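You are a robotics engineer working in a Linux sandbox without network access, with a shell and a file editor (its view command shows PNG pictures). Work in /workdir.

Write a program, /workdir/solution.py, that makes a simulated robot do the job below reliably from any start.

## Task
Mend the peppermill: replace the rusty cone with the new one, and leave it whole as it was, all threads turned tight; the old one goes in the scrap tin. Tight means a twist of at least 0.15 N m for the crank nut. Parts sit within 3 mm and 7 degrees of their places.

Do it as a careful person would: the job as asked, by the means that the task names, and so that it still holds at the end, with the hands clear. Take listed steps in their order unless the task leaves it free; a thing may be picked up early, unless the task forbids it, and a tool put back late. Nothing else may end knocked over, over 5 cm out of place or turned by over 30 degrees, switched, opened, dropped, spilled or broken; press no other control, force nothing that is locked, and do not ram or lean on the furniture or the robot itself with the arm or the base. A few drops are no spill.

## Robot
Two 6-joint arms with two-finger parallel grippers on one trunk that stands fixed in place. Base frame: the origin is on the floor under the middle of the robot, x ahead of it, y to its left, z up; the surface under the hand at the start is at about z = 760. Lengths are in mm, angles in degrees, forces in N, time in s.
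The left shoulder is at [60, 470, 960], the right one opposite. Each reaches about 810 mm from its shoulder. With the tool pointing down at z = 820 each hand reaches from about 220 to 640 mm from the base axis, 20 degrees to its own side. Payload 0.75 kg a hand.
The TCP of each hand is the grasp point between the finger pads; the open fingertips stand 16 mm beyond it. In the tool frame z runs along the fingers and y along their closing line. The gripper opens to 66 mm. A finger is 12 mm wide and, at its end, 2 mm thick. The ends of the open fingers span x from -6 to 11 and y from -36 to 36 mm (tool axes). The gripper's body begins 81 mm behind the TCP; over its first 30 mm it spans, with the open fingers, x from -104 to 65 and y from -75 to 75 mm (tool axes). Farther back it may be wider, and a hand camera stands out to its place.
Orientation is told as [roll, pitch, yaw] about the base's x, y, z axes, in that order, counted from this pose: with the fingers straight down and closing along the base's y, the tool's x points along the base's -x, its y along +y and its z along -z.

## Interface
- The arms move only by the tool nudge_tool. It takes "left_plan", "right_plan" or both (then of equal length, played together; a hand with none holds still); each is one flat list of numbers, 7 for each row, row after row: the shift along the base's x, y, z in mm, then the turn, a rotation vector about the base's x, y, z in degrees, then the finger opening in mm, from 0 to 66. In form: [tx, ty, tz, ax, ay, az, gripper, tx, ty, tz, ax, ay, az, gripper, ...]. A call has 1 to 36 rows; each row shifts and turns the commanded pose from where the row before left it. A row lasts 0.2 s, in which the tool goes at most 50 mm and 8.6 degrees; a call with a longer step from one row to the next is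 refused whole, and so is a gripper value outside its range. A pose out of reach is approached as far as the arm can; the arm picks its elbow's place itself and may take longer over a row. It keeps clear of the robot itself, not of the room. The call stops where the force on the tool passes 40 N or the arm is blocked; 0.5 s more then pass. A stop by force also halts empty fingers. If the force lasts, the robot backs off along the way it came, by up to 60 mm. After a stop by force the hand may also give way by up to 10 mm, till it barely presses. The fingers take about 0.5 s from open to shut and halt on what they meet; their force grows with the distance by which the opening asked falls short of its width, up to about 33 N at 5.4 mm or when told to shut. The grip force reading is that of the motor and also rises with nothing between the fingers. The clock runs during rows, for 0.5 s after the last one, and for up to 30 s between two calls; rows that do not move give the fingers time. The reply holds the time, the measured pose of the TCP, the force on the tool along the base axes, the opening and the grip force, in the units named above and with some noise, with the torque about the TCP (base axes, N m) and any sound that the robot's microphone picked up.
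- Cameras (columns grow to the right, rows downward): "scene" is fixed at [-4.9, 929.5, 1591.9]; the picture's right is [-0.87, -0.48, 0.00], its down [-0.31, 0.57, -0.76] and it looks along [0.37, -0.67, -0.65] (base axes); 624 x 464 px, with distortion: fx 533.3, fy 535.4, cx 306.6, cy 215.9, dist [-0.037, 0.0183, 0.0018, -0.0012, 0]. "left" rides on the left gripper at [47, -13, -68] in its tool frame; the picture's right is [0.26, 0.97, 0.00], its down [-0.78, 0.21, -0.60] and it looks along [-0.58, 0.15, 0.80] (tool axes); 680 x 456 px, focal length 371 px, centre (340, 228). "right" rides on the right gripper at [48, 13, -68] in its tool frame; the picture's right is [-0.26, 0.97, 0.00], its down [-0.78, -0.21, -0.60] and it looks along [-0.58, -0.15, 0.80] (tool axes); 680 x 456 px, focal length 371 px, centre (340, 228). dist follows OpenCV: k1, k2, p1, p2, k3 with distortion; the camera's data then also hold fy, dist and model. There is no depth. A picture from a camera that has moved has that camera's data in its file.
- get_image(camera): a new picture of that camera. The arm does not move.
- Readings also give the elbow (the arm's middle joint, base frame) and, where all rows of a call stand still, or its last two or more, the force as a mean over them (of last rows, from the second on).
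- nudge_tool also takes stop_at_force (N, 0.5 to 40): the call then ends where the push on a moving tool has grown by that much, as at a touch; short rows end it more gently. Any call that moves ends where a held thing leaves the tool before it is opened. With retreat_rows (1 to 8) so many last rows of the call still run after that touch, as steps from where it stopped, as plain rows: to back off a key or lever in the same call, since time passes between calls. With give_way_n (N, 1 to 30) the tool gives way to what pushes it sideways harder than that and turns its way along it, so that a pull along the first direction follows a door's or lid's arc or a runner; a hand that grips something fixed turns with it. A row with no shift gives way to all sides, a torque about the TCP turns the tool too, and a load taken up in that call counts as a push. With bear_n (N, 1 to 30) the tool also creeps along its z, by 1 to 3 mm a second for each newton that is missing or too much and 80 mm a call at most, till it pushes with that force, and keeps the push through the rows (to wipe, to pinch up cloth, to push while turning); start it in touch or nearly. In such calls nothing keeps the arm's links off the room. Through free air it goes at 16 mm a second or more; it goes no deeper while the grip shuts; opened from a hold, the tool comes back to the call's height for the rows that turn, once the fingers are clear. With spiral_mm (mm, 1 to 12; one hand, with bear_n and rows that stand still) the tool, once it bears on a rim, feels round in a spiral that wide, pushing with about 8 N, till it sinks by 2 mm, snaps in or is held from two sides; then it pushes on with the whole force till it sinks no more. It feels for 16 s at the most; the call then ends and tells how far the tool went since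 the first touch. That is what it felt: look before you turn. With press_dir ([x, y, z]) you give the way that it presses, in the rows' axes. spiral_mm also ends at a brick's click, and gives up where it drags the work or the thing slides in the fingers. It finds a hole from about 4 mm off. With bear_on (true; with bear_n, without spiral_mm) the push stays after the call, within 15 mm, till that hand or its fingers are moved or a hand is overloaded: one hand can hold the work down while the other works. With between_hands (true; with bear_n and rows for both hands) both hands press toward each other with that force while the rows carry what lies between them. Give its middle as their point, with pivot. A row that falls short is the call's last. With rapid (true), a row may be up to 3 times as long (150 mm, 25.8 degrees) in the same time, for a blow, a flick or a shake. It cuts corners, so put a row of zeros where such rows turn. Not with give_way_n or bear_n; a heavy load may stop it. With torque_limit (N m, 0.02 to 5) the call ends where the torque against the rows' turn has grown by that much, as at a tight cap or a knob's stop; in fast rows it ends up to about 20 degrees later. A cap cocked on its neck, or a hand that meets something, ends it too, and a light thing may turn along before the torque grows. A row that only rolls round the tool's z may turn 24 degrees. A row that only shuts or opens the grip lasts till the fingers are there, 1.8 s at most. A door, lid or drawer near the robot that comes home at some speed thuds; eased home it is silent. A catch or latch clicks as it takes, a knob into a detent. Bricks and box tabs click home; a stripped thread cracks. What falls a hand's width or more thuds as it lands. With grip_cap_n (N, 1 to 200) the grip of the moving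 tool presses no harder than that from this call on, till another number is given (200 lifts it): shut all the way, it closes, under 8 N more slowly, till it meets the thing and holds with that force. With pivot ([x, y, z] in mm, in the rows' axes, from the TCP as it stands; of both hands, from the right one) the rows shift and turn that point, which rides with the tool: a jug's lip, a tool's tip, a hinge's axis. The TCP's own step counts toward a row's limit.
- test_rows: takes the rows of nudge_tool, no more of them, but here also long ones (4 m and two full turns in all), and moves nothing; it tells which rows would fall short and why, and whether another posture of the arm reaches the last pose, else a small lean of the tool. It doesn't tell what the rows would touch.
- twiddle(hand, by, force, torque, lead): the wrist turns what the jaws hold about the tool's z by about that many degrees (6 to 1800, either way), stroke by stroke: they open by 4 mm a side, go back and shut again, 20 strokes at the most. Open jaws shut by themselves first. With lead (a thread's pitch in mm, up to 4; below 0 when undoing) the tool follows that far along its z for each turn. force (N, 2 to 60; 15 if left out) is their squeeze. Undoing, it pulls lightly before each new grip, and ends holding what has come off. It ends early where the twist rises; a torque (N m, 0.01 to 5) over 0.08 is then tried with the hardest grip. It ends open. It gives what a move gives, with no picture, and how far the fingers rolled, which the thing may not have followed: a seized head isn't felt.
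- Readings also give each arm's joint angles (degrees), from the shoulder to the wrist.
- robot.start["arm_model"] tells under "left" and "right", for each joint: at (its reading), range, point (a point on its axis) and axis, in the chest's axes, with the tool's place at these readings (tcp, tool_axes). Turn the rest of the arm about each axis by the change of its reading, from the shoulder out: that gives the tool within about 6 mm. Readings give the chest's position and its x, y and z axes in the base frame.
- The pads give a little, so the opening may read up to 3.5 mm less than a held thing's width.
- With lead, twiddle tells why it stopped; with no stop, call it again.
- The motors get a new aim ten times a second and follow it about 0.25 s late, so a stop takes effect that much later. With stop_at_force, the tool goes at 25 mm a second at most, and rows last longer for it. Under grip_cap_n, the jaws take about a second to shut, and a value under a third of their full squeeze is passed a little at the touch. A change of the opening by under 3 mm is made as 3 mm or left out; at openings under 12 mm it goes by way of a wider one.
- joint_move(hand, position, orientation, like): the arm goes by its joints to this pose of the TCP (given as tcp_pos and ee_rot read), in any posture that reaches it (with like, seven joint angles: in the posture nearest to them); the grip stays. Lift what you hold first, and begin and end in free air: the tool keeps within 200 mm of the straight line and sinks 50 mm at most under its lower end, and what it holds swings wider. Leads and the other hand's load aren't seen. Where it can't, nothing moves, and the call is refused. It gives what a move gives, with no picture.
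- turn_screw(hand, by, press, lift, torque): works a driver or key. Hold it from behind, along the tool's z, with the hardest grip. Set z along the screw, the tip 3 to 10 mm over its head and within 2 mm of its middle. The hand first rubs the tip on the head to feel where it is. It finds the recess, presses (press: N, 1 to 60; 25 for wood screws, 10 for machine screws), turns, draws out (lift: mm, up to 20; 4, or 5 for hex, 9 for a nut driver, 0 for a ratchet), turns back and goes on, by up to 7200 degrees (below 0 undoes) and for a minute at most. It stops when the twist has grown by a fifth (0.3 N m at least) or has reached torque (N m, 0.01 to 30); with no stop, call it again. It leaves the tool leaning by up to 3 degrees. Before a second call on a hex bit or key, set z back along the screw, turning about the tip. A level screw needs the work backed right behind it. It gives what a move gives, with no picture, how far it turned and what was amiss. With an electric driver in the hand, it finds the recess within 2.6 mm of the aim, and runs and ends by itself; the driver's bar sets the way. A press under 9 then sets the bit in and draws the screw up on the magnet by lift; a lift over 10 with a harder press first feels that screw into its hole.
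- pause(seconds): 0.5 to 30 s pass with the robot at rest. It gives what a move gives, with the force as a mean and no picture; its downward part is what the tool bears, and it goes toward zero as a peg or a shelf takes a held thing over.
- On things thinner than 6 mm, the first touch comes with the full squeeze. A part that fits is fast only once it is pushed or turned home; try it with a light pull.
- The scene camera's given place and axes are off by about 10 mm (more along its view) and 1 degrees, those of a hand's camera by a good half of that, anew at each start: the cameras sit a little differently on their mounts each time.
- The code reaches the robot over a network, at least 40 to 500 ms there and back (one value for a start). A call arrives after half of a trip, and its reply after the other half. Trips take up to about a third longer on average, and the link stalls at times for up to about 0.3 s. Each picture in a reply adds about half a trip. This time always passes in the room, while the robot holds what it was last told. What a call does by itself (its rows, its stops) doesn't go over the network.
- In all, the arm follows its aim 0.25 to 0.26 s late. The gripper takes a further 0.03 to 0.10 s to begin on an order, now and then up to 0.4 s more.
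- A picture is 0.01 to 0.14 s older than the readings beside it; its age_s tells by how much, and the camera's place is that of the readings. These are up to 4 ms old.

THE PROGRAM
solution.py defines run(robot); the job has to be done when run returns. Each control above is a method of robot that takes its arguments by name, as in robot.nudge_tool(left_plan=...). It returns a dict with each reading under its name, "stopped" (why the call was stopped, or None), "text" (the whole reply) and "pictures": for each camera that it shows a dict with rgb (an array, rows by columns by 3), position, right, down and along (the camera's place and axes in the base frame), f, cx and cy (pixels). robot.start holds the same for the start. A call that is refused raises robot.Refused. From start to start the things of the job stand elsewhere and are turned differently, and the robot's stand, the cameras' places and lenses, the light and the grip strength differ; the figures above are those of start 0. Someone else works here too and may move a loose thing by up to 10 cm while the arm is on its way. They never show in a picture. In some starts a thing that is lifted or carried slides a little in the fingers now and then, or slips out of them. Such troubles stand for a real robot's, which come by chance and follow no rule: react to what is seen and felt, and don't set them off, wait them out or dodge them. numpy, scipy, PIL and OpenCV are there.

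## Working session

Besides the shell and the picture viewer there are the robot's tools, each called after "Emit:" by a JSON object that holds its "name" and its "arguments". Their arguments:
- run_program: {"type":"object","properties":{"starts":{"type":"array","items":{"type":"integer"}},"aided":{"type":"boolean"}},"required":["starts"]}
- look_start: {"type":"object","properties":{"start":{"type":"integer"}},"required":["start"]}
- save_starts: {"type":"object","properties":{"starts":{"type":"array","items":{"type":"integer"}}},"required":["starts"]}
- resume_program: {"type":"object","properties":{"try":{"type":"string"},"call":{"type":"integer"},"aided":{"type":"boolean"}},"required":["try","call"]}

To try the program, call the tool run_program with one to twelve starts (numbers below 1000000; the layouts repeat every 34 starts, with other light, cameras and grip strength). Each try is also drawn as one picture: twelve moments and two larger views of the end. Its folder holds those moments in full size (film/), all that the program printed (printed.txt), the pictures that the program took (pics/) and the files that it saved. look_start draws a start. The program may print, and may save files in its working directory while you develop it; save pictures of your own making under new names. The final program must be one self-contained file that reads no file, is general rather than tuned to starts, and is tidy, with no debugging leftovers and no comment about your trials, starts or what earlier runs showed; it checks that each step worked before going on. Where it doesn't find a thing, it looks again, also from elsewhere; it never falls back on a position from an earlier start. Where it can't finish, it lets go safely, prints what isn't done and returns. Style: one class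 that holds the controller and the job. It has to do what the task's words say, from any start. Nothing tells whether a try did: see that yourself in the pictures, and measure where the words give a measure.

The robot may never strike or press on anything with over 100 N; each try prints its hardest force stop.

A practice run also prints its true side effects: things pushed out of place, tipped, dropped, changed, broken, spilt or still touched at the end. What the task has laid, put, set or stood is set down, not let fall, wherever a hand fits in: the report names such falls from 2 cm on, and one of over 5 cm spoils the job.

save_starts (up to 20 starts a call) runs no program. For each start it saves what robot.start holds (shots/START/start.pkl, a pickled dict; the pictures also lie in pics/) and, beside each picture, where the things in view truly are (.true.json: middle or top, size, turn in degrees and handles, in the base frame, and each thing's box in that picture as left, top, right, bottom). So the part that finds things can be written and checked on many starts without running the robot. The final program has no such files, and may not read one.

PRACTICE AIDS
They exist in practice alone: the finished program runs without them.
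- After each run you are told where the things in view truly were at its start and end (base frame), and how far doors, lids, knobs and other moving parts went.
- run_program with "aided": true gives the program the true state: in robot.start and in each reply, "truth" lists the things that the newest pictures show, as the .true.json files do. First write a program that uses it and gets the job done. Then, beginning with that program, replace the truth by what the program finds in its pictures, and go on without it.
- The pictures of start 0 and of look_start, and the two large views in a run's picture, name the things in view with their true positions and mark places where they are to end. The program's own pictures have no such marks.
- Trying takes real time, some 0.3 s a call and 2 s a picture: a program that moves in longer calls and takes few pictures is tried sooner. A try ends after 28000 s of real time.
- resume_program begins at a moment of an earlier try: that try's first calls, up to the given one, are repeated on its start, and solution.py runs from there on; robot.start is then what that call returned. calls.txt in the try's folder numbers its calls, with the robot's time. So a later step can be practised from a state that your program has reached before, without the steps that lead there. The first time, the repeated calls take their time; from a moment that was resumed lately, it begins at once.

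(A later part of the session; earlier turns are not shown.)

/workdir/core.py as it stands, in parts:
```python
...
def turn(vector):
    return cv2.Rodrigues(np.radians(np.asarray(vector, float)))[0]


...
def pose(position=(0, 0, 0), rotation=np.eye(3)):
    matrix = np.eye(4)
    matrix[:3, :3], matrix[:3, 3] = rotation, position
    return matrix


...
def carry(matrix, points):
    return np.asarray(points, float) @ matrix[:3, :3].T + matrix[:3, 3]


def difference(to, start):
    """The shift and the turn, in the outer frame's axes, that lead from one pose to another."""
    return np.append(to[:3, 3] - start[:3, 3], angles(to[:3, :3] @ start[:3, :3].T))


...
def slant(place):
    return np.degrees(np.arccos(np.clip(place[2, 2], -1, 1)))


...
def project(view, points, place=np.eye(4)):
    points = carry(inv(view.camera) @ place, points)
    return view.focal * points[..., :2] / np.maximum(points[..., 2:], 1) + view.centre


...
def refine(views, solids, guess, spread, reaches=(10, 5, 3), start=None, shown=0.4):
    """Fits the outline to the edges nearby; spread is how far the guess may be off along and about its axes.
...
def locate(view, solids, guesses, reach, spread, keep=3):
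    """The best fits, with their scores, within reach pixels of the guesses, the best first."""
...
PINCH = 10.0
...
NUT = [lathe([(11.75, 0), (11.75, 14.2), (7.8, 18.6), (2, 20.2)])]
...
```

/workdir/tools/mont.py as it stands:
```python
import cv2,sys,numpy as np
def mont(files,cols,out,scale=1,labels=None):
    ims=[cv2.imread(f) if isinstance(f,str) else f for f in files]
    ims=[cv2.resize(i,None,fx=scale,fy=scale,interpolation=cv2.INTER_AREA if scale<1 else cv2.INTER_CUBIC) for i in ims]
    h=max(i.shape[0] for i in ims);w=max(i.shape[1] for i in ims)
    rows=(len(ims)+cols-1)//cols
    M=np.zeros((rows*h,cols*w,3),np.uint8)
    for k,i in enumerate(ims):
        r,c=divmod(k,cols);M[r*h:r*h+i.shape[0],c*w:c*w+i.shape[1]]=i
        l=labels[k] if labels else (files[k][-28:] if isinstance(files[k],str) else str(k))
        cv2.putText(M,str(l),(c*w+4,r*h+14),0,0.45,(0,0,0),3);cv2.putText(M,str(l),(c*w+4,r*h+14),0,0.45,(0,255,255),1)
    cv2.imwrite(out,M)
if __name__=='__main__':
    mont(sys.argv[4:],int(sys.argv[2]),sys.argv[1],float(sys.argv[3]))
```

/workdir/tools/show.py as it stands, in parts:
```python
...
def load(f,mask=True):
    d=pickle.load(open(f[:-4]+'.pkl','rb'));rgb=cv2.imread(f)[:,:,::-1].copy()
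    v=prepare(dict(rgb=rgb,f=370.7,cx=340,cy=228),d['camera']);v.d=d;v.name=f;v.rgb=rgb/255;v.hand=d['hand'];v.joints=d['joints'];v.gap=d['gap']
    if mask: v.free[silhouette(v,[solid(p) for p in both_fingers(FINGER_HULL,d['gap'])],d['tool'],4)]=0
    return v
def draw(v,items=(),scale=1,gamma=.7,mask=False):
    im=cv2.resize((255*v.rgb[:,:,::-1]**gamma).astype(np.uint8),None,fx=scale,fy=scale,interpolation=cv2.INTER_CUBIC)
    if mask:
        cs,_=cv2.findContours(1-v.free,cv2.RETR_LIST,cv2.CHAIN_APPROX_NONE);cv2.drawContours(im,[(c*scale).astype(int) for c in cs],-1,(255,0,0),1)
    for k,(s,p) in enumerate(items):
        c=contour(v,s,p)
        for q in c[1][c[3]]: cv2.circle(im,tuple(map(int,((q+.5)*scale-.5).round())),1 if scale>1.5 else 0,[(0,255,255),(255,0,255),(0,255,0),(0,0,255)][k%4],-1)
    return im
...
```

View /workdir/v/m.png

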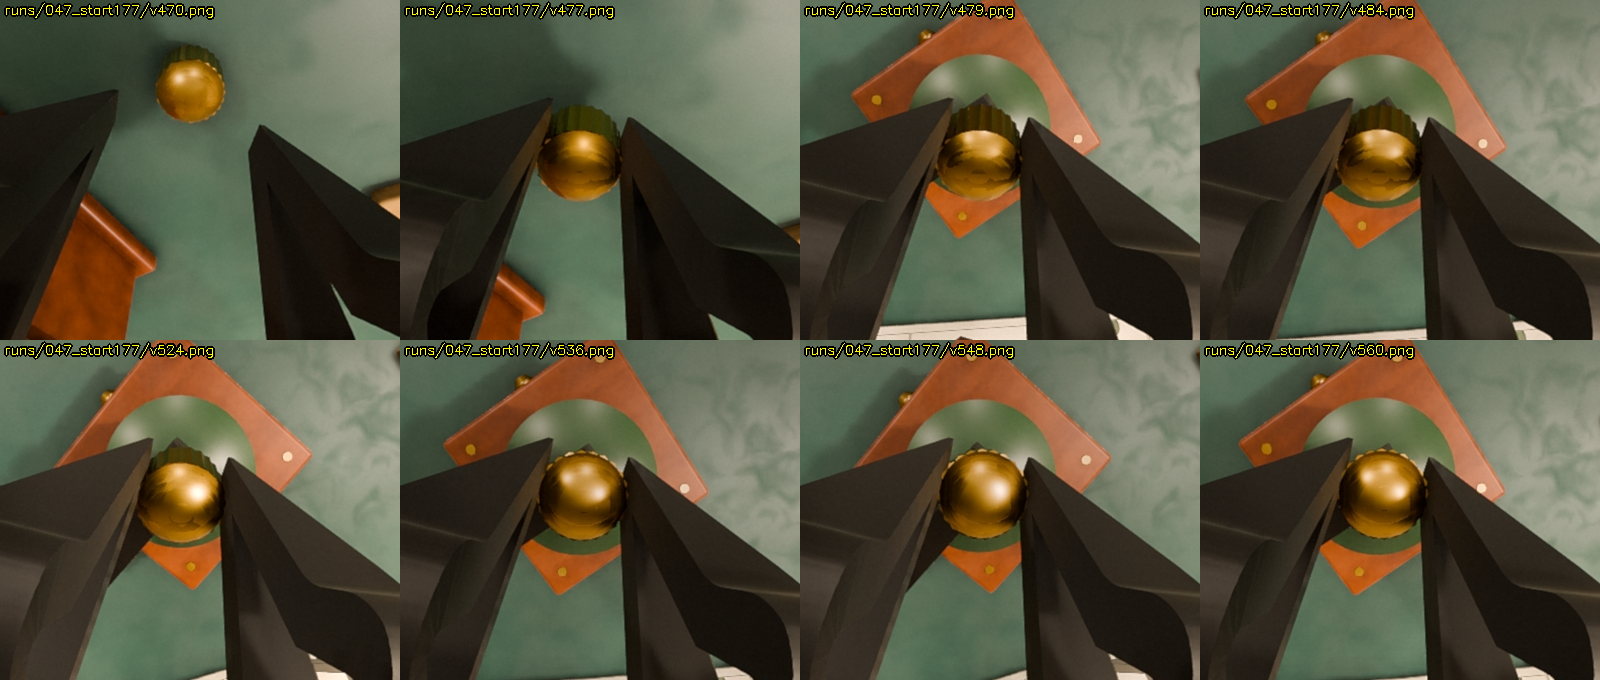

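```bash
cd /workdir; cat tools/show.py | head -40; cat tools/t16.py | head -30; grep -h -B1 -A1 "grip nut" runs/047_start17[24]/log.txt runs/047_start15*/log.txt | cut -c1-120 | grep -E "grip|closed" | head -40; sed -n 330,420p src/d_job.py
```

```text
import sys,pickle,glob; sys.path[:0]=['/workdir','/workdir/tools']
from core import *
from mont import mont
np.set_printoptions(suppress=True,precision=2,linewidth=160)
def load(f,mask=True):
    d=pickle.load(open(f[:-4]+'.pkl','rb'));rgb=cv2.imread(f)[:,:,::-1].copy()
    v=prepare(dict(rgb=rgb,f=370.7,cx=340,cy=228),d['camera']);v.d=d;v.name=f;v.rgb=rgb/255;v.hand=d['hand'];v.joints=d['joints'];v.gap=d['gap']
    if mask: v.free[silhouette(v,[solid(p) for p in both_fingers(FINGER_HULL,d['gap'])],d['tool'],4)]=0
    return v
def draw(v,items=(),scale=1,gamma=.7,mask=False):
    im=cv2.resize((255*v.rgb[:,:,::-1]**gamma).astype(np.uint8),None,fx=scale,fy=scale,interpolation=cv2.INTER_CUBIC)
    if mask:
        cs,_=cv2.findContours(1-v.free,cv2.RETR_LIST,cv2.CHAIN_APPROX_NONE);cv2.drawContours(im,[(c*scale).astype(int) for c in cs],-1,(255,0,0),1)
    for k,(s,p) in enumerate(items):
        c=contour(v,s,p)
        for q in c[1][c[3]]: cv2.circle(im,tuple(map(int,((q+.5)*scale-.5).round())),1 if scale>1.5 else 0,[(0,255,255),(255,0,255),(0,255,0),(0,0,255)][k%4],-1)
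    return im
def millshape(f): return Mender.mill_shape(SimpleNamespace(fitted=f))

def state(f):
    import __main__
    d,n,T=pickle.load(open(f,'rb'));m=Mender(SimpleNamespace(start=pickle.load(open('/workdir/shots/1/start.pkl','rb'))));fresh=m.arms;m.__dict__.update(d);m.T=T
    if 'open' not in d: m.open=ndimage.binary_fill_holes(m.room>0)
    if 'leeway' not in d: m.leeway=CELL*ndimage.distance_transform_edt(~ndimage.binary_opening(m.walls>0,iterations=4))
    for h in fresh:m.arms[h]=SimpleNamespace(**{**vars(fresh[h]),**vars(m.arms[h])})
    return m
def reaim(m,v):
    A=m.arms[v.d['hand']];tool=pose(A.shift)@kinematics(A,v.d['joints']+A.offsets)[0];v.camera=tool@A.mount;v.free[:]=1
    v.free[silhouette(v,[solid(p) for p in both_fingers(FINGER_HULL,v.d['gap'])],tool,4)]=0;return v
import sys, pickle, glob, time; sys.path.insert(0,'/workdir')
from core import *
def st(p):
    m = Mender.__new__(Mender); m.__dict__.update(pickle.load(open(p,'rb'))[0]); return m
for r in sys.argv[1:]:
    out, done, t0 = [], set(), time.time()
    for f in sorted(glob.glob(f'runs/{r}/state_*.pkl'), key=lambda s:int(s.split('_')[-1][:-4])):
        m = st(f)
        if not m.scrapped or m.arms[LEFT].held: continue
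        name = next((n for n in STACK if not m.seated(n)), None)
        if name is None or name in done or name not in m.places: continue
        done.add(name); g = m.choose_grasp(LEFT, name, m.places[name])
        if g is None: out.append(name + ' NONE'); continue
        spare = max([k for k in range(0, 21, 2) if m.seating(name, inv(g), -k) is not None], default=-1)
        out.append('%s lean %d spare %d;' % (name[:4], round(180 - slant(g)), spare))
    print(r[-3:], 'dist %d' % norm(m.mill[:2,3] - (60, 470)), *out, '%.0fs' % (time.time() - t0), flush=True)
#261 grip nut 0.55 [-0.4  0.1 -0.1  0.3 -0.  -0.1]
#263 grip nut 0.60 [-0.   0.2  0.4 -0.3 -0.5  0.3]
#542 closed nut 0.00 err [ 0.5  0.5 -0.8 -0.   0.1 -0.4] F [-1.3, -0.6, 0.9] gap 21.3
#544 grip nut 0.61 [-0.2  0.8  1.2 -0.6 -0.7  0.2]
#546 grip nut 0.58 [-0.1 -0.  -0.   0.2  0.4  0.1]
#551 grip nut 0.64 [-0.2  0.1  0.2  0.4  0.4 -0.1]
#557 grip nut 0.63 [ 0.2  0.4  0.5  0.1 -1.6  0.1]
#570 grip nut 0.65 [-0.  -0.1  0.1 -0.2  0.5  0.2]
#576 grip nut 0.61 [-0.  -0.1 -0.1 -0.   0.3  0.1]
#284 grip nut 0.59 [ 0.6  0.4 -0.7  0.4  0.1  0.1]
#286 grip nut 0.66 [ 0.3 -0.  -0.5  0.1 -0.2 -0.1]
#577 closed nut 0.00 err [-0.2  0.4 -0.2  0.3  0.3 -0. ] F [1.9, -0.9, 1.1] gap 21.4
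#579 grip nut 0.59 [-0.3  0.5  1.5 -0.3 -0.4  0. ]
#581 grip nut 0.51 [-0.4  0.2  0.8  0.5 -0.3 -0.1]
#224 grip nut 0.61 [ 0.3 -0.6 -0.9  0.5  0.1 -0. ]
#226 grip nut 0.64 [ 0.2 -0.  -0.3  0.  -0.5  0.1]
#527 closed nut 0.00 err [-0.6 -0.3 -0.5  0.2 -0.1 -0.1] F [0.3, -0.3, -0.3] gap 21.2
#529 grip nut 0.59 [-0.1 -0.6  0.1  0.5  0.4 -0.1]
#531 grip nut 0.65 [ 0.1  0.1 -0.2  0.1  0.1  0.1]
#203 grip nut 0.60 [-0.2 -0.2  0.8  1.3 -0.7 -0.1]
#205 grip nut 0.59 [-0.1 -0.1  0.1 -0.3 -0.1 -0. ]
#514 closed nut 0.00 err [-0.6 -0.4 -1.6 -0.5  0.2  0.4] F [2.4, -2.2, 2.7] gap 21.3
#516 grip nut 0.64 [-0.7 -0.5  0.9 -0.2 -0.   0. ]
#518 grip nut 0.54 [-0.1  0.1  0.3  0.1 -0.3 -0.1]
    def aimed(self, view, without=()):
        """The view as the present calibration places it, with the fingers and these solids left out."""
        arm, tool = self.arms[view.hand], self.tool(view.hand, view.joints)
        view = SimpleNamespace(**{**vars(view), "camera": tool @ arm.nod @ arm.mount})
        covered = silhouette(view, placed(finger_hulls(view.gap), tool @ arm.nod) + [*without], margin=4)
        view.free = (~covered).astype(np.uint8)
        return view

    def vantage(self, hand, point, height, swing, lean):
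        """A pose this high over the table, or higher where need be, that shows the point between the fingers."""
        yaw = self.radial(hand, point) + swing
        for lean in range(lean, max(lean, 30) + 1, 4):
            back = (height + 70 - (point[2] - self.table)) * np.tan(np.radians(24 + lean)) - 47 - 1.1 * lean
            target = pointing((*(point - heading(yaw) * back)[:2], self.table + height), yaw, lean)
            if norm(self.outreach(hand, target)) < STRETCH + 15:
                break
        solids, target = self.obstacles(), self.drawn_in(hand, target)
        while not self.clears(hand, target, solids, 15):
            target = self.drawn_in(hand, raised(target, 15))
        return target

    def look_from(self, hand, target):
        self.travel(hand, target)
        return self.look(hand)

    def watch(self, hand, point, height, swing=0, lean=0):
        return self.look_from(hand, self.vantage(hand, point, height, swing, lean))

    def in_sight(self, hand, target, points, solids):
        """The share of the points that the hand's camera would see from this pose, among these solids."""
        camera = target @ self.arms[hand].mount
        local = carry(inv(camera), points)
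        framed = (np.abs(local[:, :2]) < FIELD * local[:, 2:]).all(1)
        return np.mean(framed & ~hidden(points, camera[:3, 3], solids + placed(finger_hulls(OPEN), target)))

    def sweep(self, hand, attempt=0):
        """Pictures of this hand's side of the table."""
        shift = pose(np.array([40, 50, 0]) * (0, -1, 1)[attempt % 3])
        return [self.look_from(hand, shift @ target) for target in SURVEY[hand]]

    def calibrate_camera(self, views):
        """Finds where a hand's camera sits from the open fingers, which alone stay put from picture to picture."""
        mount = MOUNT[views[0].hand]
        picture = {**views[0].picture, "rgb": np.mean([view.picture["rgb"] for view in views], axis=0)}
        edges = [wires(points) for points in both_fingers(FINGER_EDGES, OPEN)]
        view = prepare(picture, mount)
        guesses = [pose(mount[:3, 2] * depth) for depth in range(-24, 25, 2)]
        score, tool = max((refine([view], edges, np.eye(4), (8, 8, 10, 0.5, 0.5, 0.5), start=start)
                           for _, _, start in slide(view, edge_maps(view), edges, guesses, 70)[:5]), key=SCORE)
        if score < 0.55:
            raise Trouble("the fingers were not found in the picture")
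        self.arms[views[0].hand].mount = inv(tool) @ mount
        return score

    def reconcile(self, hand, sightings):
        """Finds the joints' offsets and the camera's nod that explain these sightings of the mill; gives the misfits.

        The left arm's sightings say where the mill is; the right arm's are brought into line with that."""
        arm = self.arms[hand]
        weights = np.array([1, 1, 1, 3, 3, 3]) / 0.5
        spread = np.array([0.01, 0.4, 0.4, 3, 3, 3, 0.3, 0.3, 0.3, 100, 100, 100, 100])

        def stand(x):
            return upright(self.mill[:3, 3] + x[9:12], bearing(self.mill[:, 0]) + x[12])

        def errors(x):
            eye = inv(pose(rotation=turn(x[6:9])) @ arm.mount)
            return np.concatenate([difference(stand(x) @ inv(seen) @ eye, kinematics(arm, joints + x[:6])[0]) * weights
                                   for _, joints, seen in sightings] + [x / spread])

        fit = least_squares(errors, np.zeros(13), loss="soft_l1")
        arm.offsets, arm.nod = fit.x[:6], pose(rotation=turn(fit.x[6:9]))
        if hand == LEFT:
            self.mill = stand(fit.x)
            self.table = self.mill[2, 3]
        else:
            arm.base = self.mill @ inv(stand(fit.x))
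        return norm(fit.fun[:-13].reshape(-1, 6), axis=1) / 2

    def calibrate_arm(self, hand):
        """Calibrates an arm by pictures of the mill from several sides, and gives these pictures."""
        shape, views, fits = self.mill_shape(without=["crank"]), [], {}

        def sight(index, turns=(0,), depths=(-12, 0, 12)):
            view = self.aimed(views[index])
            guesses = [self.mill @ upright((0, 0, z), yaw) for yaw in turns for z in depths]
            score, place = locate(view, shape, guesses, 80, (15, 15, 10, 4, 4, 5), 2 + len(turns) // 3)[0]
            if score > max(SURE, fits.get(index, [0])[0]):
                fits[index] = score, view.joints, inv(view.camera) @ place
                self.mill = place if hand == LEFT else self.mill
                self.reconcile(hand, list(fits.values()))
```

```bash
cd /workdir; cat src/b_shapes.py
```

```text
# A thing is modelled as a list of convex solids, whose outline is fitted to the edges in a picture.

SCORE = itemgetter(0)
NEAREST = 15


def solid(points):
    hull = ConvexHull(points)
    first, second = np.repeat(np.arange(len(hull.simplices)), 3), hull.neighbors.ravel()
    ends = hull.simplices[:, [[1, 2], [0, 2], [0, 1]]].reshape(-1, 2)
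    bend = np.sum(hull.equations[first, :3] * hull.equations[second, :3], axis=1)
    keep = (first < second) & (bend < 0.9999)
    return SimpleNamespace(planes=np.unique(hull.equations.round(5), axis=0), ends=hull.points[ends[keep]],
                           sides=hull.equations[np.stack([first, second], 1)[keep]], sharp=bend[keep] < 0.8)


def lathe(profile, x=0.0, y=0.0, facets=40):
    arc = np.linspace(0, 2 * np.pi, facets, endpoint=False)
    return solid([(x + r * np.cos(a), y + r * np.sin(a), z) for r, z in profile for a in arc])


def block(xs, ys, zs):
    return solid([(x, y, z) for x in xs for y in ys for z in zs])


def wires(segments):
    """Bare edges that are seen from every side and hide nothing."""
    sides = np.tile([[0, 0, 0, 1.0], [0, 0, 0, -1.0]], (len(segments), 1, 1))
    return SimpleNamespace(planes=sides[0, :1], ends=np.array(segments, float), sides=sides,
                           sharp=np.zeros(len(segments), bool))


def ring(radius, z, x=0.0, y=0.0, sides=32):
    arc = np.linspace(0, 2 * np.pi, sides + 1) + np.pi / 4
    points = np.stack([x + radius * np.cos(arc), y + radius * np.sin(arc), z + 0 * arc], 1)
    return wires(np.stack([points[:-1], points[1:]], 1))


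def placed(solids, place):
    back = inv(place)
    return [SimpleNamespace(planes=body.planes @ back, ends=carry(place, body.ends), sides=body.sides @ back,
                            sharp=body.sharp) for body in solids]


def distances(points, solids):
    """No more than each point's distance from the nearest solid; below zero inside one."""
    return np.min([(points @ body.planes[:, :3].T + body.planes[:, 3]).max(1)
                   for body in solids if len(body.planes) > 1], axis=0)


def hidden(points, eye, solids):
    covered = np.zeros(len(points), bool)
    for body in solids:
        normals, offsets = body.planes[:, :3], body.planes[:, 3] + 0.4
        here, there = points @ normals.T + offsets, eye @ normals.T + offsets
        crossing = here / (here - there + 1e-12)
        enter = np.where(here > 0, np.where(there > 0, 2, crossing), 0).max(1)
        leave = np.where((here <= 0) & (there > 0), crossing, 1).min(1)
        covered |= enter < leave
    return covered


def outline(solids, eye, spacing):
    """Evenly spaced points, with their tangents, on the silhouettes and creases that the eye sees."""
    points, tangents = [], []
    for body in solids:
        facing = body.sides @ np.append(eye, 1) > 0
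        shown = (facing[:, 0] != facing[:, 1]) | (facing.all(1) & body.sharp)
        starts, stops = body.ends[shown].transpose(1, 0, 2)
        length = norm(stops - starts, axis=1)
        count = np.diff(np.round(np.append(0, np.cumsum(length)) / spacing)).astype(int)
        edge = np.repeat(np.arange(len(starts)), count)
        share = (np.arange(len(edge)) - np.repeat(np.cumsum(count) - count, count) + 0.5) / count[edge]
        points.append(starts[edge] + (stops - starts)[edge] * share[:, None])
        tangents.append(((stops - starts) / length[:, None])[edge])
    points, tangents = np.vstack(points), np.vstack(tangents)
    seen = ~hidden(points, eye, solids)
    return points[seen], tangents[seen]


def prepare(picture, camera):
    """A view: the picture's colours and their slopes, the camera's pose, and which pixels are of use."""
    rgb = np.asarray(picture["rgb"], np.float32) / 255
    lab = cv2.cvtColor(rgb ** 0.8, cv2.COLOR_RGB2Lab)
    smooth = cv2.GaussianBlur(lab * np.float32([1, 1.4, 1.4]), (0, 0), 0.9)
    return SimpleNamespace(picture=picture, lab=lab, camera=camera, focal=picture["f"],
                           slopes=[cv2.Sobel(smooth, -1, dx, 1 - dx, scale=1 / 8) for dx in (1, 0)],
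                           centre=np.array([picture["cx"], picture["cy"]]) - 0.5,
                           free=np.ones(lab.shape[:2], np.uint8))


def project(view, points, place=np.eye(4)):
    points = carry(inv(view.camera) @ place, points)
    return view.focal * points[..., :2] / np.maximum(points[..., 2:], 1) + view.centre


def ray(view, pixel):
    direction = (pixel - view.centre) / view.focal @ view.camera[:3, :2].T + view.camera[:3, 2]
    return direction / norm(direction, axis=-1, keepdims=True)


def on_level(view, pixel, height):
    direction = ray(view, pixel)
    return view.camera[:3, 3] + direction * (height - view.camera[2, 3]) / np.minimum(direction[..., 2:], -0.05)


def sample(image, pixels):
    pixels = pixels.astype(np.float32)
    return cv2.remap(image, pixels[..., 0], pixels[..., 1], cv2.INTER_LINEAR)


def silhouette(view, solids, place=np.eye(4), margin=0):
    mask = np.zeros(view.free.shape, np.uint8)
    for body in solids:
        ends = carry(inv(view.camera) @ place, body.ends)
        ends = ends[(ends[..., 2] > NEAREST).any(1)]
        if len(ends):
            way = ends[:, ::-1] - ends
            ends += way * np.maximum(NEAREST - ends[..., 2:], 0) / (np.abs(way[..., 2:]) + 1e-9)
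            pixels = project(view, ends.reshape(-1, 3), view.camera)
            cv2.fillConvexPoly(mask, cv2.convexHull(pixels.round().astype(np.int32)), 1)
    return cv2.dilate(mask, np.ones((2 * margin + 1,) * 2)) > 0


def contour(view, solids, place, pitch=3):
    """The outline's points, their pixels, its normals there, and which of the pixels are of use."""
    eye = carry(inv(place), view.camera[:3, 3])
    points, tangents = outline(solids, eye, pitch * norm(eye) / view.focal)
    pixels = project(view, points, place)
    ahead = project(view, points + 0.1 * tangents, place) - pixels
    normals = ahead[:, ::-1] * [1, -1] / (norm(ahead, axis=1, keepdims=True) + 1e-9)
    usable = ((pixels > 3) & (pixels < np.array(view.free.shape[::-1]) - 4)).all(1)
    usable[usable] = view.free[tuple(pixels[usable].round().astype(int).T[::-1])] > 0
    return points, pixels, normals, usable


def edge_peaks(view, pixels, normals, reach):
    """Where edges cross each normal of the outline, and how strong they are."""
    steps = np.arange(-reach - 1, reach + 2.0)
    line = pixels[:, None] + steps[:, None] * normals[:, None]
    gx, gy = (sample(slope, line) for slope in view.slopes)
    nx, ny = normals[:, None, :1], normals[:, None, 1:]
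    across, along = norm(gx * nx + gy * ny, axis=-1), norm(gx * ny - gy * nx, axis=-1)
    left, middle, right = across[:, :-2], across[:, 1:-1], across[:, 2:]
    peak = (middle > left) & (middle >= right) & (sample(view.free, line)[:, 1:-1] > 0)
    offset = steps[1:-1] + peak * 0.5 * (left - right) / np.minimum(left + right - 2 * middle, -1e-6)
    strength = np.maximum(middle - 1.5 * along[:, 1:-1] - 0.3, 0) * peak
    return offset, strength / (strength + 1.5)


def edge_maps(view):
    """For each of twelve directions, the strength of the edges that face that way."""
    gx, gy = view.slopes
    xx, xy, yy = (gx * gx).sum(2), (gx * gy).sum(2), (gy * gy).sum(2)
    steepness = [np.sqrt(np.abs(c * c * xx + 2 * c * s * xy + s * s * yy))
                 for c, s, _ in np.float32([heading(angle) for angle in range(0, 180, 15)])]
    strengths = [np.maximum(steepness[k] - 1.5 * steepness[k - 6] - 0.3, 0) for k in range(12)]
    return np.uint8([255 * cv2.blur(strength / (strength + 1.5), (3, 3)) * view.free for strength in strengths])


def widened(maps, width):
    return np.array([cv2.blur(cv2.dilate(strength, np.ones((width, width))), (width, width)) for strength in maps])


def directions(normals):
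    return np.round(bearing(normals.T) / 15).astype(int) % 12


def slide(view, maps, solids, guesses, reach):
    """Slides the outline of each guess over the picture; gives score, guess and the guess swung round the eye
    to where it fits best, the best first."""
    border, side = 2 * reach, 2 * reach + 1
    maps = [np.pad(strength, border) for strength in maps]
    free, eye, found = np.pad(view.free, border).astype(np.float32), view.camera[:3, 3], []
    for guess in guesses:
        _, pixels, normals, _ = contour(view, solids, guess, 4)
        corners = pixels.round().astype(int) + reach
        inside = ((corners >= 0) & (corners <= np.array(free.shape[::-1]) - side)).all(1)
        if inside.sum() < 10:
            continue
        total, count = np.zeros((2, side, side), np.float32)
        for (x, y), k in zip(corners[inside], directions(normals[inside])):
            total += maps[k][y:y + side, x:x + side]
            count += free[y:y + side, x:x + side]
        scores = total / np.maximum(count, 0.7 * len(pixels))
        shift = np.array(np.unravel_index(scores.argmax(), scores.shape)[::-1]) - reach
        middle = pixels[inside].mean(0)
        swing = turn(np.degrees(np.cross(ray(view, middle), ray(view, middle + shift))))
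        found.append((scores.max(), guess, pose(eye - swing @ eye, swing) @ guess))
    return sorted(found, key=SCORE, reverse=True)


def shake(view, ladder, solids, start, spread):
    """Tries a crowd of poses round the start, then ever closer round the best of them."""
    points, _, normals, usable = contour(view, solids, start, 5)
    points, normals = points[usable], normals[usable]
    if len(points) < 8:
        return start
    middle, best, random = points.mean(0), np.zeros((1, 6)), np.random.default_rng(0)
    for maps, share in zip(ladder, (1, 0.5, 0.25, 0.12)):
        steps = best[random.integers(len(best), size=1000)] + random.normal(size=(1000, 6)) * spread * share
        moved = points + steps[:, None, :3] + np.cross(np.radians(steps[:, None, 3:]), points - middle)
        pixels = project(view, moved, start).round().astype(int).clip(0, np.array(view.free.shape[::-1]) - 1)
        best = steps[np.argsort(-maps[directions(normals), pixels[..., 1], pixels[..., 0]].mean(1))[:15]]
    return shifted(start @ pose(middle), best[0]) @ pose(-middle)


def refine(views, solids, guess, spread, reaches=(10, 5, 3), start=None, shown=0.4):
    """Fits the outline to the edges nearby; spread is how far the guess may be off along and about its axes.

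    Gives the mean strength of the edges under the outline, of which at least the share shown counts, and the pose."""
    place = guess if start is None else start
    stiffness = np.diag(1 / np.square(spread))

    def travel(to):
        return np.concatenate([np.sum((project(view, points, to) - pixels) * normals, 1)
                               for view, points, pixels, normals in traces])

    for reach in reaches:
        contours = [(view, *contour(view, solids, place)) for view in views]
        traces = [(view, points[usable], pixels[usable], normals[usable])
                  for view, points, pixels, normals, usable in contours if usable.sum() > 10]
        if not traces:
            return 0.0, guess
        offset, strength = np.concatenate([edge_peaks(view, *trace, reach) for view, _, *trace in traces], 1)
        slope = np.stack([travel(shifted(place, 0.01 * axis)) for axis in np.eye(6)], 1) / 0.01
        for width in np.geomspace(reach / 2, max(reach / 5, 0.7), 6):
            moved = travel(place)
            pull = strength * np.exp(-0.5 * ((offset - moved[:, None]) / width) ** 2)
            total = pull.sum(1)
            error = (pull * offset).sum(1) / (total + 1e-9) - moved
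            weight = total / (total + 0.3) * np.minimum(total, 1) ** 0.5 / (6 * width ** 2)
            away = difference(inv(guess) @ place, np.eye(4))
            place = shifted(place, np.linalg.solve(slope.T * weight @ slope + stiffness,
                                                   slope.T * weight @ error - stiffness @ away))
    return total.sum() / max(len(total), shown * sum(len(entry[1]) for entry in contours)), place


def locate(view, solids, guesses, reach, spread, keep=3):
    """The best fits, with their scores, within reach pixels of the guesses, the best first."""
    maps, fits = edge_maps(view), []
    ladder = [widened(maps, width) for width in (7, 5, 3, 1)]
    for _, guess, swung in slide(view, maps, solids, guesses, reach)[:keep]:
        start = shake(view, ladder, solids, swung, np.minimum(spread, (3, 3, 7, 8, 8, 8)))
        fits.append(refine([view], solids, pose(start[:3, 3], guess[:3, :3]), spread, (6, 3, 3), start))
    return sorted(fits, key=SCORE, reverse=True) or [(0.0, guesses[0])]


def bare_table(view):
    """The pixels of the table: the largest smooth green patch, glare and all, and the patches of like colour."""
    slope = norm(np.dstack(view.slopes), axis=2)
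    smooth = ndimage.binary_opening((slope < max(2, 3 * np.median(slope))) & (view.free > 0), iterations=3)
    patches, count = ndimage.label(smooth)
    labels = np.arange(count + 1)
    green = ndimage.sum(smooth & (view.lab[..., 1] < -4), patches, labels)
    colours = np.transpose([ndimage.mean(view.lab[..., channel], patches, labels) for channel in (1, 2)])
    table = smooth & (norm(colours - colours[green.argmax()], axis=1) < 4)[patches]
    return table | ndimage.binary_closing(table, iterations=5)


def plain(view, region):
    """The pixels of a region that have its prevailing colour."""
    region, lab = region & (view.free > 0), cv2.GaussianBlur(view.lab, (0, 0), 1.5) * (0.6, 1, 1)
    return region & (norm(lab - np.median(lab[region], axis=0), axis=2) < 9) if region.any() else region


def warm(view, chroma):
    """The pixels that are red, orange or brown, and at least this strong in colour."""
    a, b = cv2.GaussianBlur(view.lab, (0, 0), 1.5).transpose(2, 0, 1)[1:]
    return (np.abs(bearing((a, b)) - 60) < 50) & (np.hypot(a, b) > chroma) & ~bare_table(view)


def covering(view, mask, points, size):
    """The share of a patch of this size round each point that the mask covers in the picture."""
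    width = max(int(size * view.focal / np.median(norm(points - view.camera[:3, 3], axis=-1))), 1)
    share = cv2.blur((mask & (view.free > 0)).astype(np.float32), (width, width))
    return sample(share, project(view, points)[None])[0]
```

```bash
cd /workdir; ls -la core.py; cat build.sh; cat > tools/t20.py <<'E'
import sys; sys.path[:0]=['/workdir','/workdir/tools']
from show import *
ims=[];L=[]
for f in sys.argv[1:]:
    v=load('runs/'+f+'.png'); d=v.d
    g=d['tool']@d['grip']
    s,p=refine([v],NUT,g,(1.5,1.5,2,4,4,3))
    print(f,'%.2f'%s,difference(p,g),'grip',d['grip'][:3,3], 'lean %.0f'%(180-slant(d['grip'])))
    im=draw(v,[(NUT,g),(NUT,p)],3)
    c=project(v,np.array([[0,0,10.]]),g)[0]*3
    x,y=int(c[0]),int(c[1])
    ims.append(im[y-200:y+200,x-200:x+200]);L.append(f)
mont(ims,4,'v/m.png',1.0,labels=L)
E
python3 tools/t20.py 047_start177/v477 047_start177/v479 047_start177/v536 047_start177/v560 047_start177/v211 047_start172/v579 047_start174/v529 047_start154/v544 2>&1 | tail -12
```

```text
-rw-r--r-- 1 agent agent 91970 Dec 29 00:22 core.py
#!/bin/bash
# build.sh [exp-file] [state.pkl]: dev build;  build.sh final: final build (notes stripped)
cd /workdir
cat src/[a-e]_*.py > core.py
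if [ "$1" = final ]; then
  python3 - <<'PY'
import re
s = open('core.py').read()
s = s.replace('''
    def note(self, *a):
        pass
''', '')
s = re.sub(r'(?m)^ *self\.note\(.*\n', '', s)
assert 'note(' not in s
open('solution.py', 'w').write(s)
PY
else
  cat core.py src/dev.py src/${1:-exp}.py > solution.py
  if [ -n "$2" ]; then echo "STATE = '$(base64 -w0 $2)'" >> solution.py; fi
fi
python3 -m py_compile solution.py
047_start177/v477 0.10 [ 0.26 -1.46  0.33  0.94 -0.05  0.  ] grip [-1.38 -0.62 19.67] lean 1
047_start177/v479 0.59 [-0.03  0.01  0.73 -0.09  0.07  0.06] grip [-2.59 -0.62 11.96] lean 27
047_start177/v536 0.45 [ 1.12 -0.03 -0.05  0.02 -0.33 -0.06] grip [-3.21 -0.47 11.88] lean 27
047_start177/v560 0.43 [-0.05  0.23 -0.03  1.38 -0.41 -0.  ] grip [-3.88 -0.45 11.52] lean 27
047_start177/v211 0.67 [-0.1  -0.52 -0.52  0.16  1.14  0.1 ] grip [-0.09  0.28 19.23] lean 0
Traceback (most recent call last):
  File "/workdir/tools/t20.py", line 5, in <module>
    v=load('runs/'+f+'.png'); d=v.d
  File "/workdir/tools/show.py", line 6, in load
    d=pickle.load(open(f[:-4]+'.pkl','rb'));rgb=cv2.imread(f)[:,:,::-1].copy()
                  ~~~~^^^^^^^^^^^^^^^^^^^^
FileNotFoundError: [Errno 2] No such file or directory: 'runs/047_start172/v579.pkl'
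```

View /workdir/v/m.png

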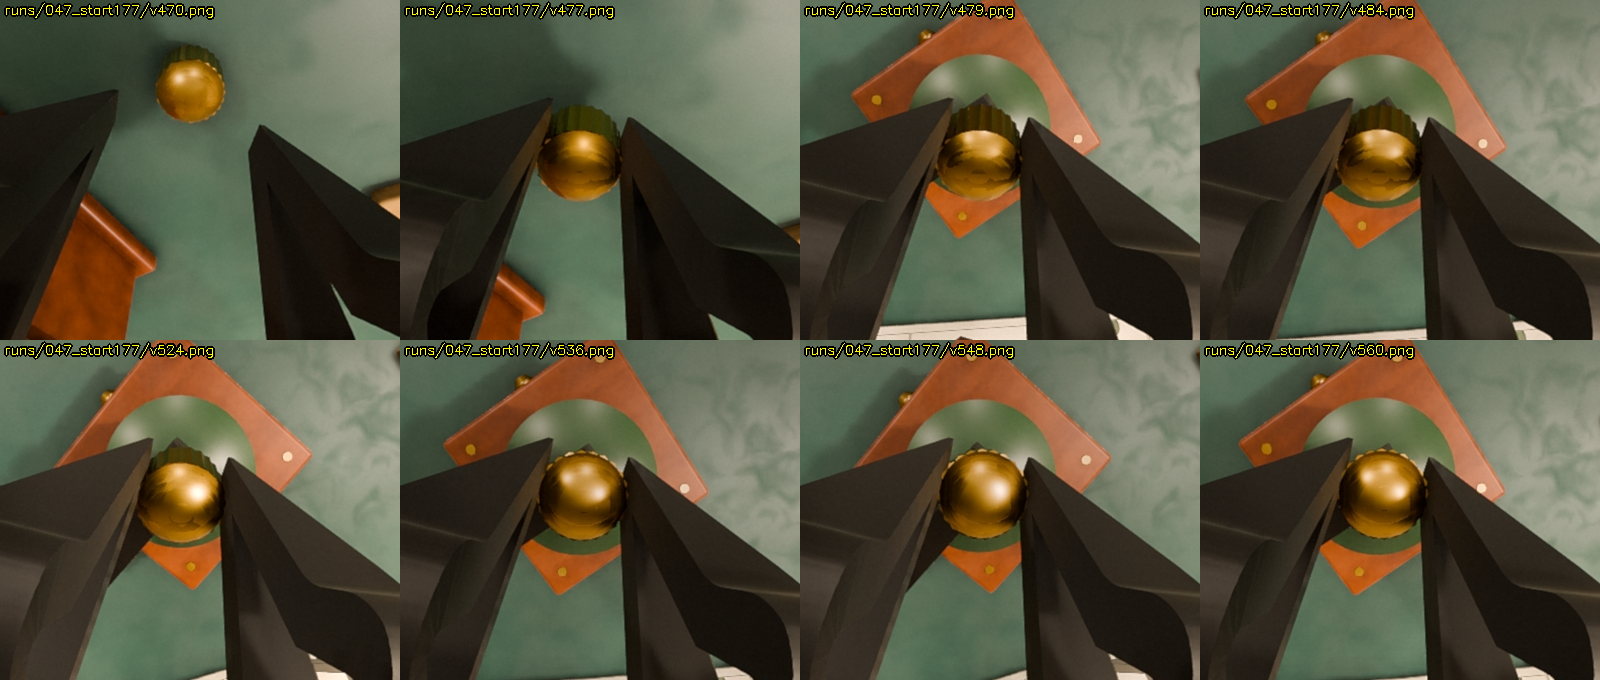

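```bash
cd /workdir; ls runs/047_start1{54,56,72,74}/v5[1-8]?.png | tr '\n' ' ' | sed 's/runs\/047_start//g' | cut -c1-900; grep -H "grip nut" runs/047_start1{54,56,72,74}/log.txt | cut -c1-60 | awk 'NR%3==0'; cat > tools/t20.py <<'E'
import sys; sys.path[:0]=['/workdir','/workdir/tools']
from show import *
ims=[];L=[]
for f in sys.argv[1:]:
    v=load('runs/'+f+'.png'); d=v.d
    g=d['tool']@d['grip']; tool=d['tool']
    s,p=refine([v],NUT,g,(1.5,1.5,2,4,4,3))
    print(f,'%.2f'%s,difference(p,g),'grip',d['grip'][:3,3], 'lean %.0f'%(180-slant(d['grip'])))
    pivots = [tool @ pose((0, 0, PINCH), turn([0, tilt, 0])) @ pose((0, 0, -PINCH)) @ d['grip'] for tilt in range(-40, 41, 10)]
    fits=[]
    for pv in pivots:
        s2,p2=locate(v,NUT,[pv],30,(4,4,4,8,8,8))[0]
        gr=inv(tool)@p2
        print('     %.2f'%s2, gr[:3,3], 'axis',gr[:3,2],'centre',carry(gr,(0,0,10)))
        fits.append((s2,p2))
    fits.sort(key=lambda x:-x[0])
    for items in ([],[(NUT,g)],[(NUT,fits[0][1])],[(NUT,fits[2][1])]):
        im=draw(v,items,3)
        c=project(v,np.array([[0,0,10.]]),g)[0]*3
        x,y=int(c[0]),int(c[1])
        ims.append(im[y-200:y+200,x-200:x+200]);L.append(f)
mont(ims,4,'v/m.png',0.9,labels=L)
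E
python3 tools/t20.py 047_start177/v477 047_start177/v211 047_start177/v536 2>&1 | tail -40
```

```text
154/v513.png 154/v516.png 154/v518.png 154/v521.png 154/v529.png 154/v531.png 154/v540.png 154/v543.png 154/v548.png 154/v562.png 154/v575.png 154/v588.png 156/v516.png 156/v518.png 156/v527.png 156/v530.png 156/v535.png 156/v553.png 156/v569.png 156/v584.png 172/v515.png 172/v517.png 172/v528.png 172/v531.png 172/v533.png 172/v536.png 172/v544.png 172/v546.png 172/v551.png 172/v557.png 172/v570.png 172/v576.png 172/v586.png 172/v589.png 174/v512.png 174/v514.png 174/v532.png 174/v535.png 174/v537.png 174/v540.png 174/v553.png 174/v555.png 174/v564.png 174/v567.png 174/v569.png 174/v572.png 174/v579.png 174/v581.png 
runs/047_start154/log.txt:#529 grip nut 0.59 [-0.1 -0.6  0.1
runs/047_start156/log.txt:#205 grip nut 0.59 [-0.1 -0.1  0.1
runs/047_start172/log.txt:#261 grip nut 0.55 [-0.4  0.1 -0.1
runs/047_start172/log.txt:#546 grip nut 0.58 [-0.1 -0.  -0. 
runs/047_start172/log.txt:#570 grip nut 0.65 [-0.  -0.1  0.1
runs/047_start174/log.txt:#286 grip nut 0.66 [ 0.3 -0.  -0.5
047_start177/v477 0.10 [ 0.26 -1.46  0.33  0.94 -0.05  0.  ] grip [-1.38 -0.62 19.67] lean 1
     0.64 [-5.32 -1.92 10.61] axis [ 0.64  0.03 -0.76] centre [ 1.12 -1.64  2.96]
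     0.10 [-19.7    6.09  30.01] axis [ 0.5  -0.02 -0.86] centre [-14.66   5.86  21.38]
     0.64 [-2.59 -0.62 11.96] axis [ 0.44 -0.07 -0.89] centre [ 1.85 -1.35  3.03]
     0.60 [-5.48 -0.17 20.06] axis [ 0.01  0.02 -1.  ] centre [-5.33  0.02 10.06]
     0.60 [-5.41 -0.17 20.  ] axis [ 0.01  0.02 -1.  ] centre [-5.29 -0.01 10.01]
     0.60 [-5.36 -0.18 19.97] axis [ 0.01  0.01 -1.  ] centre [-5.26 -0.03  9.97]
     0.60 [-5.35 -0.19 20.  ] axis [ 0.01  0.02 -1.  ] centre [-5.28 -0.04 10.  ]
     0.31 [ 0.69  0.07 16.43] axis [-0.5  -0.07 -0.86] centre [-4.3  -0.65  7.79]
     0.32 [ 1.26 -0.1  16.12] axis [-0.53 -0.05 -0.85] centre [-4.   -0.58  7.63]
047_start177/v211 0.67 [-0.1  -0.52 -0.52  0.16  1.14  0.1 ] grip [-0.09  0.28 19.23] lean 0
     0.71 [-0.69 -1.88 11.05] axis [ 0.6   0.02 -0.8 ] centre [ 5.27 -1.65  3.03]
     0.46 [-17.45   1.84  32.76] axis [ 0.52  0.02 -0.85] centre [-12.27   2.08  24.21]
     0.34 [-14.71   2.72  32.78] axis [ 0.37 -0.01 -0.93] centre [-11.04   2.58  23.48]
     0.66 [-0.52 -0.21 19.91] axis [-0.01  0.02 -1.  ] centre [-0.64 -0.04  9.91]
     0.67 [-0.43 -0.21 19.79] axis [-0.01  0.02 -1.  ] centre [-0.57 -0.05  9.8 ]
     0.67 [-0.42 -0.24 19.82] axis [-0.02  0.02 -1.  ] centre [-0.58 -0.07  9.83]
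     0.66 [-0.36 -0.25 19.76] axis [-0.02  0.02 -1.  ] centre [-0.54 -0.08  9.77]
     0.43 [ 2.84 -0.03 18.81] axis [-0.39 -0.01 -0.92] centre [-1.11 -0.15  9.62]
     0.34 [-0.57  0.73 23.19] axis [-0.8   0.01 -0.6 ] centre [-8.58  0.81 17.2 ]
047_start177/v536 0.45 [ 1.12 -0.03 -0.05  0.02 -0.33 -0.06] grip [-3.21 -0.47 11.88] lean 27
     0.41 [-8.22 -0.49  6.37] axis [ 0.86 -0.06 -0.51] centre [ 0.38 -1.12  1.31]
     0.72 [-10.48   1.26  16.2 ] axis [ 0.66 -0.1  -0.74] centre [-3.87  0.27  8.77]
     0.73 [-9.52  0.29 15.36] axis [ 0.65 -0.05 -0.76] centre [-2.98 -0.26  7.81]
     0.64 [-10.07   0.49  15.8 ] axis [ 0.66 -0.05 -0.75] centre [-3.48 -0.05  8.3 ]
     0.63 [-7.4   0.97 17.25] axis [ 0.47 -0.1  -0.88] centre [-2.74 -0.01  8.45]
     0.41 [-8.92  1.94 20.32] axis [ 0.39 -0.13 -0.91] centre [-5.06  0.63 11.18]
     0.64 [-7.07  0.61 17.85] axis [ 0.42 -0.05 -0.91] centre [-2.91  0.15  8.77]
     0.46 [-9.05  1.73 24.39] axis [ 0.02 -0.08 -1.  ] centre [-8.81  0.89 14.42]
     0.22 [ 7.38  5.12 20.81] axis [-0.35 -0.09 -0.93] centre [ 3.86  4.2  11.49]
```

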